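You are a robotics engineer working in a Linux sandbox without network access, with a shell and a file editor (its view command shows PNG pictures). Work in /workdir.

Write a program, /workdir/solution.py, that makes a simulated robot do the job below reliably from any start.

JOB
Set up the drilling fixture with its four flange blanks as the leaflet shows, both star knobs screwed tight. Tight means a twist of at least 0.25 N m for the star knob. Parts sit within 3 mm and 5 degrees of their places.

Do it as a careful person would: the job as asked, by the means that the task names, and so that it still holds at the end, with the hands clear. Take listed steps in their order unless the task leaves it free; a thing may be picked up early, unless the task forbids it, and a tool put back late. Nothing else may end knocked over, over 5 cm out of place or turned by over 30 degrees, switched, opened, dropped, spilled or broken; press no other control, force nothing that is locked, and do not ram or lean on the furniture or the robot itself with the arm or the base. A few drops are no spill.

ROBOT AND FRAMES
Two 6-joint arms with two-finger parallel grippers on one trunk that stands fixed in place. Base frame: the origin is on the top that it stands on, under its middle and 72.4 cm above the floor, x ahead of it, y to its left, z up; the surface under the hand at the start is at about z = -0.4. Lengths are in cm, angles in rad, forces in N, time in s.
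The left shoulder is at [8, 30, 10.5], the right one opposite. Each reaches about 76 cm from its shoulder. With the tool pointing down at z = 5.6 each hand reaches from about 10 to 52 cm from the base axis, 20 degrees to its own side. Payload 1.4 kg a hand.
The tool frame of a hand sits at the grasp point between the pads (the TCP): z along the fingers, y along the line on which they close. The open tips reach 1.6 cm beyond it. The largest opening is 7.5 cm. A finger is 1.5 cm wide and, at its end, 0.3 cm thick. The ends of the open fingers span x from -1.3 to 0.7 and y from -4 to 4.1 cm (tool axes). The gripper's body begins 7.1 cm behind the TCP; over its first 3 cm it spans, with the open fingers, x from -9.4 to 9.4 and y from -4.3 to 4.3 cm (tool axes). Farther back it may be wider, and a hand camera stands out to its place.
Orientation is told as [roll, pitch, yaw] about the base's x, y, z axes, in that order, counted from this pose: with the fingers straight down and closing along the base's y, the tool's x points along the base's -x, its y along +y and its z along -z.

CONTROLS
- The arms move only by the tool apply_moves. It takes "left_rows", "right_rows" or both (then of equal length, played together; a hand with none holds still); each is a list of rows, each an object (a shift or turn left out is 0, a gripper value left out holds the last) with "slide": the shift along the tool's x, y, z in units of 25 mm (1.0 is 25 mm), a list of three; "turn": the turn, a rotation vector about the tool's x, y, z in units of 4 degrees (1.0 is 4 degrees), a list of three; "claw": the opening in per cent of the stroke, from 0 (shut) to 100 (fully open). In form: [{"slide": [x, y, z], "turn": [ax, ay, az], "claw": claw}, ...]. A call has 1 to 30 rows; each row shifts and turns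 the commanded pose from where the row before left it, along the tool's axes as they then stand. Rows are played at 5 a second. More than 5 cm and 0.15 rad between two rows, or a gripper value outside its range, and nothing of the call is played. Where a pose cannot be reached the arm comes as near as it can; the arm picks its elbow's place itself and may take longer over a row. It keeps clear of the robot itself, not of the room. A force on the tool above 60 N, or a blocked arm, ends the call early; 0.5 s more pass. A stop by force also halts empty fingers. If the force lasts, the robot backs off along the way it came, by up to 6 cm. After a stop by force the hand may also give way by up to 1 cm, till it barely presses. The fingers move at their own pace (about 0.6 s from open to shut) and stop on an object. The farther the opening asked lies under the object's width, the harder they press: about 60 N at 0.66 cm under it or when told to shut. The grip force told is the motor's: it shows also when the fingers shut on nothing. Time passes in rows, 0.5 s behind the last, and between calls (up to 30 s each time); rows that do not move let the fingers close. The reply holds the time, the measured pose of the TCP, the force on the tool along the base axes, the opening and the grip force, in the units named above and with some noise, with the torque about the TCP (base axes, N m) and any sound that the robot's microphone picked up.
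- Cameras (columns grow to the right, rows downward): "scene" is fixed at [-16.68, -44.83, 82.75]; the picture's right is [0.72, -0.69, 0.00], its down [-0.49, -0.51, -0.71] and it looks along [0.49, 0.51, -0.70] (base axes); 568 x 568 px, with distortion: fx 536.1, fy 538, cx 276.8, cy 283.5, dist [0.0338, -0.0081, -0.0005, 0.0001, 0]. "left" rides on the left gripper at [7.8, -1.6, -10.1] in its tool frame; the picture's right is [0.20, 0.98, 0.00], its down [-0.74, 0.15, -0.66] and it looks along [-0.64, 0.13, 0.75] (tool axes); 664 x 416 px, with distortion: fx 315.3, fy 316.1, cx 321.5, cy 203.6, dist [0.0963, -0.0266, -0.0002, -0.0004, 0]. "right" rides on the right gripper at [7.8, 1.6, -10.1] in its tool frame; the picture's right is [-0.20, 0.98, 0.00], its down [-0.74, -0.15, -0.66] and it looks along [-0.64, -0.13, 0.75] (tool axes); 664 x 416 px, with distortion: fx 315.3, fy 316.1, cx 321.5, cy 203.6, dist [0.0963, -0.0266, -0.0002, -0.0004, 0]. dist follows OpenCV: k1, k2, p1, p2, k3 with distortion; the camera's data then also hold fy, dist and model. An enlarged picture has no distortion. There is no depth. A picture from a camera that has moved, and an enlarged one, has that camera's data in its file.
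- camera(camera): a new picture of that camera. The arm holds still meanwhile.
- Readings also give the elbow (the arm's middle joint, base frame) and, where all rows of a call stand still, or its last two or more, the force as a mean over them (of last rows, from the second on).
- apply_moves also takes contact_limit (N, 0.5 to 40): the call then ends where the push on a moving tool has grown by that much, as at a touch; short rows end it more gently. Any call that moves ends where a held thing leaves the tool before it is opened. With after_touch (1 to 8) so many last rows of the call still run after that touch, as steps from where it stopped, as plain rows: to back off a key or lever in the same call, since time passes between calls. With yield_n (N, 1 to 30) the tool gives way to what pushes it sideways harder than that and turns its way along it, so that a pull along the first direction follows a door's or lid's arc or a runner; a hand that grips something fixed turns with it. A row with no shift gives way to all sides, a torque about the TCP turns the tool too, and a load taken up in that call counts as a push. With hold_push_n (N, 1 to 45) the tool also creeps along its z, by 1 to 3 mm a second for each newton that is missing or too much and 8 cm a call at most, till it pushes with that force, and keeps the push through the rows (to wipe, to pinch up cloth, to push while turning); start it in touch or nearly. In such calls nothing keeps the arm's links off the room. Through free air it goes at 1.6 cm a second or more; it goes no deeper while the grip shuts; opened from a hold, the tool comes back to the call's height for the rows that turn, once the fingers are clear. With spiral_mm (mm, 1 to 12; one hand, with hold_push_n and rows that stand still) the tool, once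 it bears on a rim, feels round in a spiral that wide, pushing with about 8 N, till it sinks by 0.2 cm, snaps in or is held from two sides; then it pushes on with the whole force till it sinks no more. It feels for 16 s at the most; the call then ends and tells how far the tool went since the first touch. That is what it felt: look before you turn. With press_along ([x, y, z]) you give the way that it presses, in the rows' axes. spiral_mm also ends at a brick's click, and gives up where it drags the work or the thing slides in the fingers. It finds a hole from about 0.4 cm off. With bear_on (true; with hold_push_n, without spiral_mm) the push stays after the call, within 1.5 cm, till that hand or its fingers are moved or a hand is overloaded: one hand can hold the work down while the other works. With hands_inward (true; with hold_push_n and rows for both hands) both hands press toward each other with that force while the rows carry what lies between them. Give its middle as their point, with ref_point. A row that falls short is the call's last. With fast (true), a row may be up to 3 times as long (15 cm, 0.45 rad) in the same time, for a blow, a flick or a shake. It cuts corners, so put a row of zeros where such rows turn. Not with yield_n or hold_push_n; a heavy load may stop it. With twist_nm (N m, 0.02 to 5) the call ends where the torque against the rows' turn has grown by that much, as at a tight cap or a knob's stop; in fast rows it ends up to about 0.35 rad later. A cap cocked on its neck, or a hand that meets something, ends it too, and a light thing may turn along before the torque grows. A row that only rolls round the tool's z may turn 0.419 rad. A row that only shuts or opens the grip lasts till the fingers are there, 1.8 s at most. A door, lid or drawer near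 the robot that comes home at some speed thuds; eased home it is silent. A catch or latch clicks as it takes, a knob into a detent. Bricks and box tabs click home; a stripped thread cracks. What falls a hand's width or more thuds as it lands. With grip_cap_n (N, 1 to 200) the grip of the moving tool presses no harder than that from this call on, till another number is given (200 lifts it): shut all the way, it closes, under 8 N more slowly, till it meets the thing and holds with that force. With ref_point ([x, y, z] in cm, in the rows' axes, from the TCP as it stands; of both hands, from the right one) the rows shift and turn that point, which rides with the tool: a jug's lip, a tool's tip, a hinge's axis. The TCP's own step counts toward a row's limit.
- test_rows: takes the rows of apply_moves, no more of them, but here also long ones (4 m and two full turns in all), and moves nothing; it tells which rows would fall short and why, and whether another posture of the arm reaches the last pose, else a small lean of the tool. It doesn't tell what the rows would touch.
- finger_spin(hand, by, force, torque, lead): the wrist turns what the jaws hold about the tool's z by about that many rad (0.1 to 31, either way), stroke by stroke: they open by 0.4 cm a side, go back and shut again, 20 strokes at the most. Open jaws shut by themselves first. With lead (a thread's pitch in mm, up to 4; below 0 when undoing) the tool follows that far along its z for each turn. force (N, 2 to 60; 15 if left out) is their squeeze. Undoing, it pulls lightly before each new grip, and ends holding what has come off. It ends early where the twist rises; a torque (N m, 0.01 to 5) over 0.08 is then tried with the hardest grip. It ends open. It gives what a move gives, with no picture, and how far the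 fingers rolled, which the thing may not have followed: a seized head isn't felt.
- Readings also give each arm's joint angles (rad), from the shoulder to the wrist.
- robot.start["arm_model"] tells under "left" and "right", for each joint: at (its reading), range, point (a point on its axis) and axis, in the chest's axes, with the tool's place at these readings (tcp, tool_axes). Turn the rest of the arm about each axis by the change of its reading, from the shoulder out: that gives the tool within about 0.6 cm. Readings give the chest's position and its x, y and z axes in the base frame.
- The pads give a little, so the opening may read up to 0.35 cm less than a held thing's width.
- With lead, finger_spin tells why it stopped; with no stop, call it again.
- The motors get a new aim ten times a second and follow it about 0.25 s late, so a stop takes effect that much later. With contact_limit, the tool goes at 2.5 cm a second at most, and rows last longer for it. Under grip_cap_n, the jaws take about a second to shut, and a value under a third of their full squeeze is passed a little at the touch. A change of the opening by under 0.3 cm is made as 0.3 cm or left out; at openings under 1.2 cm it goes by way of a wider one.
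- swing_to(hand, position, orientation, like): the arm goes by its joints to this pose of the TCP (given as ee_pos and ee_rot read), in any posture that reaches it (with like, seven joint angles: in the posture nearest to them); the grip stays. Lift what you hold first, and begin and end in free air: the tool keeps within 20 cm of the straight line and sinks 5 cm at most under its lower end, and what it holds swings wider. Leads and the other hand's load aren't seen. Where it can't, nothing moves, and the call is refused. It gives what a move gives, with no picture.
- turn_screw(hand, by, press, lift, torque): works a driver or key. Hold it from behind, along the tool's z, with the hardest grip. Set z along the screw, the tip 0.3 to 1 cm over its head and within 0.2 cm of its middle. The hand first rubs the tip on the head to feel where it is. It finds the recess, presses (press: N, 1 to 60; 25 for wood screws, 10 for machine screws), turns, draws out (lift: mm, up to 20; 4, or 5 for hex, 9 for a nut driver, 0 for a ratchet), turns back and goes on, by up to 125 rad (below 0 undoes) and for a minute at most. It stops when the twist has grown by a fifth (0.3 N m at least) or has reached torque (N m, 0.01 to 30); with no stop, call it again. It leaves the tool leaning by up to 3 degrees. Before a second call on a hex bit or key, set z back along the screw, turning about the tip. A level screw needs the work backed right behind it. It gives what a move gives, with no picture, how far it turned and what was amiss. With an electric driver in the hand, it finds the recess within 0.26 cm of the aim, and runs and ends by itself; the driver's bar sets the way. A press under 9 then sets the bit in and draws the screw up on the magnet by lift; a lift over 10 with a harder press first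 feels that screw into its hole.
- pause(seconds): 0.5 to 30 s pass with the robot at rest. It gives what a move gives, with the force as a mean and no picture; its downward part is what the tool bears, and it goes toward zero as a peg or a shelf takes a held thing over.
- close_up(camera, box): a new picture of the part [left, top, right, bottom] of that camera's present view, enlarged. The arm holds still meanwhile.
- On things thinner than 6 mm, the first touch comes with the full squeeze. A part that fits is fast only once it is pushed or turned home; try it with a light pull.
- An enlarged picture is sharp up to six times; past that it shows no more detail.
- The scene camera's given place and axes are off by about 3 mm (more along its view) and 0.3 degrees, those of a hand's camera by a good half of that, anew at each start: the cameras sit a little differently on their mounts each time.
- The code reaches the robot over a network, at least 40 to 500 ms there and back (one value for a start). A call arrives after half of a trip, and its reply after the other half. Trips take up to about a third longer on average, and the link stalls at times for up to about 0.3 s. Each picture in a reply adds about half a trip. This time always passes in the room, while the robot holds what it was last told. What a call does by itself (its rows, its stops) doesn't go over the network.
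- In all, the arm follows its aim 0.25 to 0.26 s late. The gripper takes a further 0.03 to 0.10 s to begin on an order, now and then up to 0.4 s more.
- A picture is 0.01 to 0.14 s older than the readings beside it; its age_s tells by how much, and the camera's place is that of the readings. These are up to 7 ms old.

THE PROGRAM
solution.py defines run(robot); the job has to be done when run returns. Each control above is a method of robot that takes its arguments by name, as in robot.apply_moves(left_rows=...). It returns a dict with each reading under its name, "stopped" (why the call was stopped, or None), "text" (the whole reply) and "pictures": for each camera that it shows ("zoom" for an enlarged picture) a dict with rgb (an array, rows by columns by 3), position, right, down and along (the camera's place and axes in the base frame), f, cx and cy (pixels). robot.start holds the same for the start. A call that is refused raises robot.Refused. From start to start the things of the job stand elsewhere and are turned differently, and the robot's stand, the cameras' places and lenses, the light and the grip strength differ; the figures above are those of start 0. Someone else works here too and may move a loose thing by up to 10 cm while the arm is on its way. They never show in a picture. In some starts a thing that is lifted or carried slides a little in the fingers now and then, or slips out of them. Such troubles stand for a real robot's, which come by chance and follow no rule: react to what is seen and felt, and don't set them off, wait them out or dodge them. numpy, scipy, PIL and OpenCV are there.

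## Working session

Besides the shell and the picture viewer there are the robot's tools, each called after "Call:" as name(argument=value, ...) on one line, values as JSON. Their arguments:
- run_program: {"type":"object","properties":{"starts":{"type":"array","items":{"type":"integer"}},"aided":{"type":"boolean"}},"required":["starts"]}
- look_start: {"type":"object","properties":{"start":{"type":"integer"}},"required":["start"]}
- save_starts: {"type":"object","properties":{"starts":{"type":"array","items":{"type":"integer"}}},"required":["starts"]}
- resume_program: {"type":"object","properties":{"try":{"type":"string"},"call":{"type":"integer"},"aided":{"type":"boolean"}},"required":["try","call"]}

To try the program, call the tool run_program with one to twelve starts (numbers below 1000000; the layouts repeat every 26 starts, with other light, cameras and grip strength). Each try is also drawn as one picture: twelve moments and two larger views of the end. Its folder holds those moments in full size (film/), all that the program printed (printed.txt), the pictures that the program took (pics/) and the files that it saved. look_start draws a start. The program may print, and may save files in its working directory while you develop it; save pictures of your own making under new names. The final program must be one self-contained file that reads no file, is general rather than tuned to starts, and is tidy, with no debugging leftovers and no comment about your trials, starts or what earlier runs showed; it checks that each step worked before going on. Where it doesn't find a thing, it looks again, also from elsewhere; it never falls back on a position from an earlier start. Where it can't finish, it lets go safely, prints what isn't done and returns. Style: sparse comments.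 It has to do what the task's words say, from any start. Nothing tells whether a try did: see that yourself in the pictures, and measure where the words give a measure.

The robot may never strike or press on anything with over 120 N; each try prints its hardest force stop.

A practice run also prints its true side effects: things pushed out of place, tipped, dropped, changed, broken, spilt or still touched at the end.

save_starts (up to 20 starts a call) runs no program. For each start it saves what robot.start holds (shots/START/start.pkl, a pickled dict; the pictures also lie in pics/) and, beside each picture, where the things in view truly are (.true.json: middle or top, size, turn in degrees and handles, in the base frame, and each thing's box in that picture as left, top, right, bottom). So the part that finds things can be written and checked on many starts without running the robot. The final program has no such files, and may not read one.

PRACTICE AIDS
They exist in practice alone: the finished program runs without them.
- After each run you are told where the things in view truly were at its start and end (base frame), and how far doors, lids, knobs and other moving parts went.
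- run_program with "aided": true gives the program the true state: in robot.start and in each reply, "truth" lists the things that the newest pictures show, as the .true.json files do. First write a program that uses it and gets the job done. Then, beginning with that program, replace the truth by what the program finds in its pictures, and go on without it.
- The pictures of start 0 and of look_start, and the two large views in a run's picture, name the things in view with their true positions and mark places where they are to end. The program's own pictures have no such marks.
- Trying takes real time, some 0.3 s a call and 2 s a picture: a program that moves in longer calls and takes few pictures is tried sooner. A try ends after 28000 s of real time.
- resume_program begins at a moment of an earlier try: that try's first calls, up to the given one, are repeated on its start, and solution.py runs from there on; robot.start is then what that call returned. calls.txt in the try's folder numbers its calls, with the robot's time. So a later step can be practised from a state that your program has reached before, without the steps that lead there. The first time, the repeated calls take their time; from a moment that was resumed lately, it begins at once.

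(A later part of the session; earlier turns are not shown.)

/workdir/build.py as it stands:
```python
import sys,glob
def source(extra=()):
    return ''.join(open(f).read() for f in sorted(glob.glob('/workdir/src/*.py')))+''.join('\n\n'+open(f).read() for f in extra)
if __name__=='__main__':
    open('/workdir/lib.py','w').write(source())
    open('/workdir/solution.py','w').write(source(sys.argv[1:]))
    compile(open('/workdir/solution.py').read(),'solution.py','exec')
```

View /tmp/a.png

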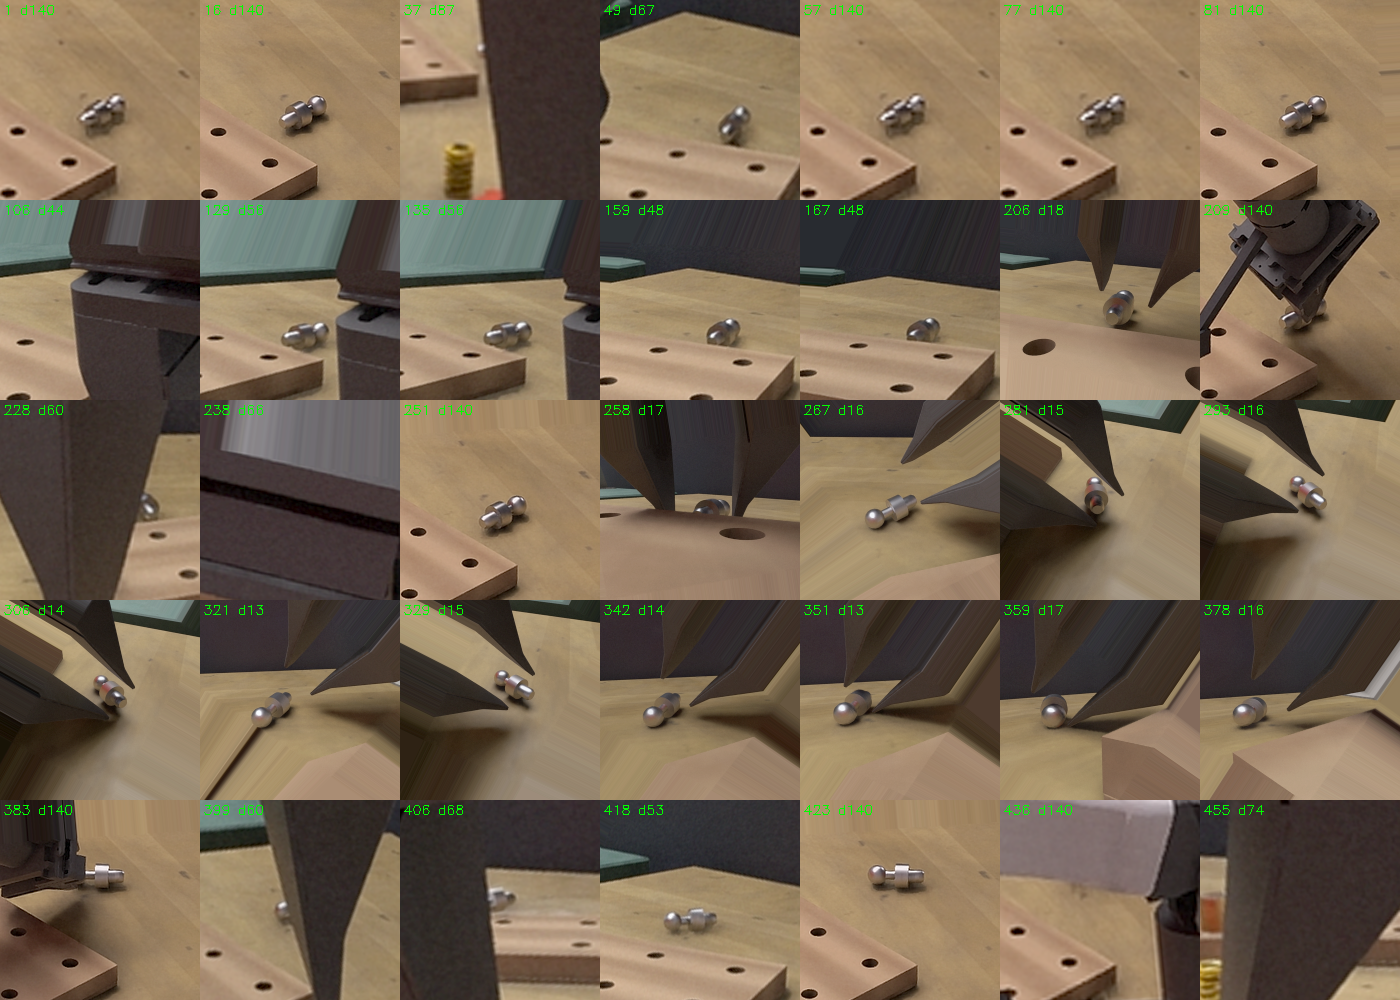

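```bash
cd /workdir && ls && cat mk.sh && cat exp/cfg.py
```

```text
build.py
cal.pkl
dev.py
ed.py
exp
lg.sh
lib.py
lint.py
mk.sh
mont.py
ov.py
pics
runs
shots
sm.sh
solution.py
src
start0
t_a.py
t_b.py
t_c.py
t_cal.py
t_cal2.py
t_cal3.py
t_cal4.py
t_cl.py
t_cl2.py
t_col.py
t_crop.py
t_dep.py
t_dep2.py
t_det.py
t_dim.py
t_dim2.py
t_dim3.py
t_end.py
t_err.py
t_err2.py
t_err3.py
t_f.py
t_fing.py
t_fx.py
t_h.py
t_hit.py
t_k.py
t_l.py
t_lag.py
t_lag2.py
t_low.py
t_m.py
t_mv.py
t_p.py
t_pl.py
t_plan.py
t_r.py
t_sag.py
t_self.py
t_self2.py
t_show.py
t_v.py
t_vis.py
t_wall.py
t_wall2.py
t_wall3.py
t_why.py
t_z.py
tab.py
tr.sh
python build.py exp/state.py exp/dbg.py exp/cfg.py exp/full.py
ONLY={};DROPS={}
SLIPS={n:['pin','pin','ball','puck','spring','flange','flange','clamp','clamp','washer','knob'] for n in range(130,156)}
```

```bash
cd /workdir && cat src/85_handle.py
```

```text
# ---------------------------------------------------------------- handling the parts

GRIP_FORCE = 30
STAND_OFF = 0.6


class Seat(Site):
    """A part's place on the fixture. It slides there by 'depth' from where it engages, the last 'slack' by itself."""
    care = 45

    def __init__(self, plate, kind, at, height, depth, slack):
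        super().__init__(kind, plate @ frame([*at, height], about(2, PI / 2)))
        self.depth, self.slack, self.rise = depth, slack, depth + 1.5

    def holds(self, thing):
        off = difference(self.pose, resting(thing) if self.kind in ('washer', 'spring') else thing.pose)
        return (thing.kind == self.kind and norm(off[:2]) < 0.3 and abs(off[2]) < 0.25 + self.slack / 2 and
                abs(thing.pose[2, 2]) > 0.99)


def nearest(poses, to):
    return poses[np.einsum('kij,ij->k', poses[:, :3, :3], to[:3, :3]).argmax()]


def resting(thing):
    """The part's pose, freed of a tilt that is only the fit's scatter."""
    pose = thing.pose
    if thing.kind in ('washer', 'spring') and pose[2, 2] < -0.3:
        pose = thing.flipped().pose
    return swayed(thing.solid, pose, np.r_[0, 0, 0, rotvec(turn_onto(pose[:3, 2], EZ))]) if pose[2, 2] > 0.955 else pose


def site_of(room, thing):
    pose = resting(thing)
    site = Site(thing.kind, shifted(pose, max(room.level - apply(pose, thing.solid.hull)[:, 2].min(), 0) * EZ), thing)
    x, y, z = apply(inverse(room.plate), pose[:3, 3])
    if cdist([(x, y)], STUDS).min() < 0.7:
        site.rise = max(site.rise, STUD_HEIGHT + 1.2 - z)
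    return site


def edges_in_sight(arm, q, thing, covered=True):
    covers = [(other.solid, other.pose) for other in arm.room.near(thing, loose=True) if covered]
    return len(outline(arm.outlook(q), thing.solid, thing.pose, covers)[0])


def is_hidden(arm, q, thing):
    return edges_in_sight(arm, q, thing) < 0.55 * edges_in_sight(arm, q, thing, covered=False)


def spot(survey, arm, thing):
    """Looks at a loose part from close by and brings its pose up to date."""
    room, centre, covers = arm.room, thing.centre(), arm.room.near(thing, loose=True)
    view = arm.look(centre, thing.solid.reach + 3.5)
    view = unexplained(room, view) if room.over_plate(centre) else room.bare(view)
    near = view.facing(centre, 1.5 * thing.solid.reach, 24)
    starts = [thing.pose @ frame(x * EX) for x in ((0, -1.2, 1.2) if thing.kind == 'clamp' else [0])]
    found = max((refit(near, Thing(thing.kind, pose), covers) for pose in starts), key=lambda t: t.merit)
    rival = found.score < 0.7 and identify(room, view, centre, [thing.kind], 2.2)
    if rival and rival.merit > 1.1 * found.merit and all(
            norm(other.centre() - rival.centre()) > 1.5 for other in room.loose
            if other is not thing and other.kind == thing.kind):
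        found = rival
    if thing.kind in ('pin', 'clamp'):
        found = right_way_up(near, found, covers)
    if found.score < 0.42 or found.shown < min(0.25, 0.7 / thing.solid.reach) or not room.has_room_for(found):
        survey.refute(thing)
        survey.note(arm.look())
        raise Trouble('the %s is not where it was' % thing.kind)
    moved = norm(found.centre() - centre) + 5 * angle_between(resting(found)[:3, 2], resting(thing)[:3, 2])
    thing.pose, thing.eye, thing.quality, thing.weight = found.pose, found.eye, found.quality, max(thing.weight, 0.6)
    return moved


def approach(survey, move):
    """Takes the open hand to above the part; returns whether the move still suits what it sees there."""
    arm, thing = move.arm, move.source.thing
    blocks = arm.room.blocks(without=[thing])
    opening = min((min(move.width + extra, arm.STROKE) for extra in (1.0, 1.4, 2.0)),
                  key=lambda o: crowding(placed(move.tool[None], wary_hand(o)), blocks)[0] - o -
                  9 * min(arm.body_clearance(arm.joints_for(move.tool), hand_beads(o), []), 2.5))
    arm.rig.use(arm)
    above = lookout = arm.joints_for(shifted(move.tool, move.source.rise * way_out(move.tool)))
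    if is_hidden(arm, above, thing):
        lookout = max([above, *arm.viewpoints(thing.centre(), 17, 28)[:40]],
                      key=lambda q: edges_in_sight(arm, q, thing) / (1 + 0.1 * abs(q - above).max()))
    arm.travel(lookout, opening)
    moved = spot(survey, arm, thing)
    tool = nearest(site_of(arm.room, thing).poses() @ inverse(move.hold), move.tool)
    before, now = price_approach(arm, np.array([move.tool, tool]), np.full(2, move.width), move.source.rise, blocks)
    suits = moved < 3 and (now < before + 12 or moved < 0.7 + 0.4 * thing.setbacks)
    thing.setbacks += not suits
    if suits and lookout is not above:
        arm.travel(above)
    return suits


def pick(survey, move):
    arm, thing, out, opening = move.arm, move.source.thing, way_out(move.tool), move.arm.opening

    def aim():
        return nearest(Site(thing.kind, resting(thing), thing).poses() @ inverse(move.hold), move.tool)

    tool = aim()
    try:
        arm.glide([shifted(tool, 0.9 * move.source.rise * out), shifted(tool, 0.9 * out)])
        if not is_hidden(arm, arm.q, thing) and spot(survey, arm, thing) > 1.3:
            raise Trouble('the %s has moved' % thing.kind)
        tool = aim()
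        arm.settle(tool, 0.2 if move.awkward else 0.12)
        arm.grip(0, grip_cap_n=GRIP_FORCE)
        if not any(-0.55 < arm.opening - grip[0] < 0.35 + 0.8 * move.awkward for grip in GRIPS[thing.kind]):
            arm.grip(opening)
            raise Trouble('the fingers missed the %s' % thing.kind)
        gripped = arm.pose()
        arm.held = Thing(thing.kind, inverse(gripped) @ tool @ move.hold)
        arm.held.pose[1, 3], arm.held.width, arm.held.score = move.hold[1, 3], arm.opening, 0.6
        survey.last_taken = thing.kind
        survey.forget(thing)
    finally:
        arm.glide([shifted(tool, move.source.rise * out)], free=False)
    if norm(difference(gripped, arm.pose())[:3]) < 0.9:
        let_go(arm, move.source.rise)
        survey.add(thing)
        raise Trouble('the %s is caught on something' % thing.kind)
    measure_held(arm)


def line_of_sight(arm):
    return unit(arm.held.centre() - arm.calibration.mount[:3, 3])


def measure_held(arm):
    """Finds out how the part sits between the fingers; returns how far it has slid."""
    held = arm.held
    if not arm.holds_on():
        raise Trouble('the %s has slipped out' % held.kind)
    view = arm.look(apply(arm.pose(), held.centre()), 1.3 * held.solid.reach + 1.3)
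    view.pose = arm.calibration.mount
    near = view.facing(held.centre(), held.solid.reach + 1.3, 40)
    covers = [Thing(t.kind, inverse(arm.pose()) @ t.pose, t.solid) for t in arm.room.furniture if t.kind == 'stud']
    axis = held.pose[:3, 2]
    square = swayed(held.solid, held.pose, np.r_[0, 0, 0, rotvec(turn_onto(axis, axis * [1, 0, 1]))])
    likely = [held.pose] + [square] * (abs(held.pose[1, 2]) > 0.08).item()
    if held.kind == 'knob':
        likely += [held.pose @ frame(R=about(2, turn)) for turn in (-0.26, 0.26)]
    others = [frame([x, 0, 1.2 + z], about(1, turn)) @ shifted(square, -1.2 * EZ)
              for x, z, turn in itertools.product((0, -0.4, 0.4), (0, 0.4, -0.4, 0.8), (0, -0.25, 0.25))]
    along = (EX if held.kind == 'clamp' else EZ) * held.solid.reach
    others += [square @ frame(share * along) for share in np.linspace(-0.65, 0.65, 14)]
    sigma = (0.3, 0.05, 0.3, 0.03, 0.12, 0.05)
    fits = [refit(near, held, covers, sigma, 0.07, 1.0)]
    for starts in (likely, others):
        fits += [refit(near, Thing(held.kind, pose), covers, sigma, 0.25, 1.0) for pose in starts]
        best = max(fits, key=lambda found: found.score + 0.02 * (found in fits[:2]))
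        if best.score > max(0.75 * held.score, 0.38):
            break
    if best.score < 0.3:
        raise Trouble('the %s does not show between the fingers' % held.kind)
    step, sight = best.centre() - held.centre(), line_of_sight(arm)
    turn = angle_between(best.pose[:3, 2], held.pose[:3, 2])
    scatter = 0.5 * (step @ sight) * sight * (norm(np.cross(step, sight)) < 0.07)
    held.pose, held.score = shifted(best.pose, -scatter), best.score
    return norm(step) + 4 * turn


def bring(arm, site, check=True):
    """Carries the held part to above a site; returns the tool's pose for setting it down there."""
    for _ in range(3):
        (price,), (tool,) = price_site(arm, site, arm.held.pose[None], np.array([arm.opening]))
        if price >= NEVER:
            raise Trouble('the %s cannot be set down as it is held' % site.kind)
        arm.travel(arm.joints_for(shifted(tool, site.rise * EZ)))
        if not check or measure_held(arm) < 0.4:
            break
    return nearest(site.poses() @ inverse(arm.held.pose), tool)


def let_go(arm, rise):
    held, arm.held = arm.held, None
    thing = Thing(held.kind, arm.pose() @ held.pose)
    arm.grip(min(held.width + 1.2, arm.STROKE))
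    arm.glide([shifted(arm.pose(), rise * way_out(arm.pose()))], free=False)
    return thing


def put_down(survey, arm, site, check=True):
    tool = bring(arm, site, check)
    arm.glide([shifted(tool, 0.7 * EZ)], free=False)
    arm.glide([shifted(tool, -0.2 * EZ)], step=0.2, free=False)
    thing = let_go(arm, site.rise)
    thing.quality, thing.eye = survey.SETTLED / 2, arm.pose()[:3, 3]
    survey.add(thing)
    spot(survey, arm, thing)


def misfit(arm, seat, above):
    """Shift and turn, in the base's axes, from the held part to a pose above its seat."""
    part = arm.pose() @ arm.held.pose
    R = nearest(seat.poses(), part)[:3, :3] if seat.kind == 'clamp' else upright(part)[:3, :3]
    return np.r_[seat.pose[:3, 3] + above * EZ - part[:3, 3], rotvec(R @ part[:3, :3].T)]


def tool_over(arm, seat, above):
    part, off = arm.pose() @ arm.held.pose, misfit(arm, seat, above)
    return frame(part[:3, 3] + off[:3], rot(off[3:]) @ part[:3, :3]) @ inverse(arm.held.pose)


def line_up(arm, seat):
    """Sets the joints so that lowering the shoulder alone takes the part into its seat's mouth."""
    mouth = {'washer': 0.035, 'knob': 0.04, 'clamp': 0.045}.get(seat.kind, 0.06)
    allowed = np.array([mouth, mouth, 1, 0.02, 0.02, 0.02 if seat.kind == 'clamp' else 1])
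    for attempt in range(12):
        off = misfit(arm, seat, seat.depth)
        J = arm.jacobian((arm.pose() @ arm.held.pose)[:3, 3])
        swept = (np.eye(6) - np.outer(J[:, 1] / J[2, 1], np.eye(6)[2])) / (allowed * (1 + attempt / 8))[:, None]
        if norm(swept @ off) < 1.2 and off[2] < -0.1:
            return
        step = fewest_joints(swept @ J, swept @ off,
                             ([5], [3, 5], [4, 5], [3, 4, 5], [0, 3, 4, 5], [2, 3, 4, 5], [0, 2, 3, 4, 5]))
        gap = J[2] @ step - off[2]
        if not 0.25 < gap < 1.0:
            step[1] = (STAND_OFF - gap) / J[2, 1]
        arm.move([arm.q + step])
        arm.sight_plate(arm.look(), learn=False)


def lower_shoulder(arm, by):
    tip = (arm.pose() @ arm.held.pose)[:3, 3]
    step = -by / arm.jacobian(tip)[2, 1] * np.eye(6)[1]
    arm.play(arm.led(np.linspace(arm.q, arm.q + step, 3 + int(abs(by) / 0.25))[1:]))


def engage(arm, seat):
    """Brings the held part into the mouth of its seat, feeling along the way in which the camera is least sure."""
    if not arm.sight_plate(arm.look()):
        raise Trouble('the plate does not show')
    arm.regain_track()
    for farther in (0, 0.12, -0.15, 0.32, -0.35, 0, 0.55, -0.55):
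        arm.glide([tool_over(arm, seat, seat.depth + STAND_OFF)])
        arm.sight_plate(arm.look(), learn=False)
        measure_held(arm)
        seen, arm.held.pose = arm.held.pose, shifted(arm.held.pose, farther * line_of_sight(arm))
        line_up(arm, seat)
        for push in (0.5, 0.9):
            lower_shoulder(arm, push + max(farther, 0) - misfit(arm, seat, seat.depth)[2])
            if misfit(arm, seat, seat.depth)[2] > 0.3 + 0.7 * max(farther, 0):
                return
        arm.held.pose = seen
        arm.glide([shifted(arm.pose(), 0.9 * EZ)], free=False)
    raise Trouble('the %s does not find its seat' % seat.kind)


def push_home(arm, seat):
    """Slides the engaged part down, rocking it where it sticks."""
    track = tool_over(arm, seat, 0)

    def tool_at(height):
        return shifted(track, (seat.pose[2, 3] + height - (track @ arm.held.pose)[2, 3]) * EZ)

    if seat.depth > 1.5:
        arm.glide([tool_at(1.0)], step=0.4, free=False)
    for push, rocking in ((0.1, 0), (0.6, 0), (0.8, 0.03), (1.4, 0.06)):
        if rocking:
            goal = tool_at(-misfit(arm, seat, 0)[2] - push)
            ways = [rocking * about(2, a)[0] for a in np.arange(0, 4 * PI, 1.0)]
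            arm.glide([frame(goal[:3, 3] + 4 * way, rot(way) @ goal[:3, :3]) for way in ways], step=0.3, free=False)
        arm.glide([tool_at(seat.slack - push)], step=0.2, free=False)
        arm.sight_plate(arm.look(), learn=False)
        measure_held(arm)
        off = misfit(arm, seat, 0)
        if norm(off[:2]) > 0.9:
            break
        if -off[2] < 0.12 + 1.5 * seat.slack + min(push, 0.8) / 3:
            return
        if seat.kind == 'clamp':
            track = tool_over(arm, seat, 0)
    raise Trouble('the %s does not go home' % seat.kind)


def inspect(arm, thing):
    """What the hand camera shows of a part on the fixture."""
    arm.sight_plate(arm.look(), learn=False, extra=[thing])
    near = arm.look(thing.centre(), thing.solid.reach + 1.5).facing(thing.centre(), thing.solid.reach + 1, 30)
    starts = [thing.pose]
    if thing.kind == 'knob':
        starts = [thing.pose @ frame(z * EZ, about(2, turn)) for z in (0, 0.4, -0.4) for turn in (0, -0.26, 0.26)]
    return max((refit(near, Thing(thing.kind, pose), arm.room.near(thing), (0.1, 0.1, 0.3, 0.03, 0.03, 0.15), 0.25)
                for pose in starts), key=lambda found: found.score)


def fit(survey, arm, seat):
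    tool = bring(arm, seat)
    try:
        engage(arm, seat)
        push_home(arm, seat)
    except Trouble:
        if arm.holds_on():
            arm.failures.append(tool)
            arm.rise_to(tool[2, 3] + seat.rise)
            raise
    least = 0.3 if arm.holds_on() else 0.55
    let_go(arm, max(seat.rise, 3))
    found = inspect(arm, Thing(seat.kind, seat.pose))
    if found.score < least or not seat.holds(found):
        survey.doubt(seat.centre(), 8)
        if found.score > 0.55:
            survey.add(found)
        survey.note(arm.look())
        raise Trouble('the %s does not sit right' % seat.kind)
    arm.room.fitted.append(Thing(seat.kind, seat.pose))
```

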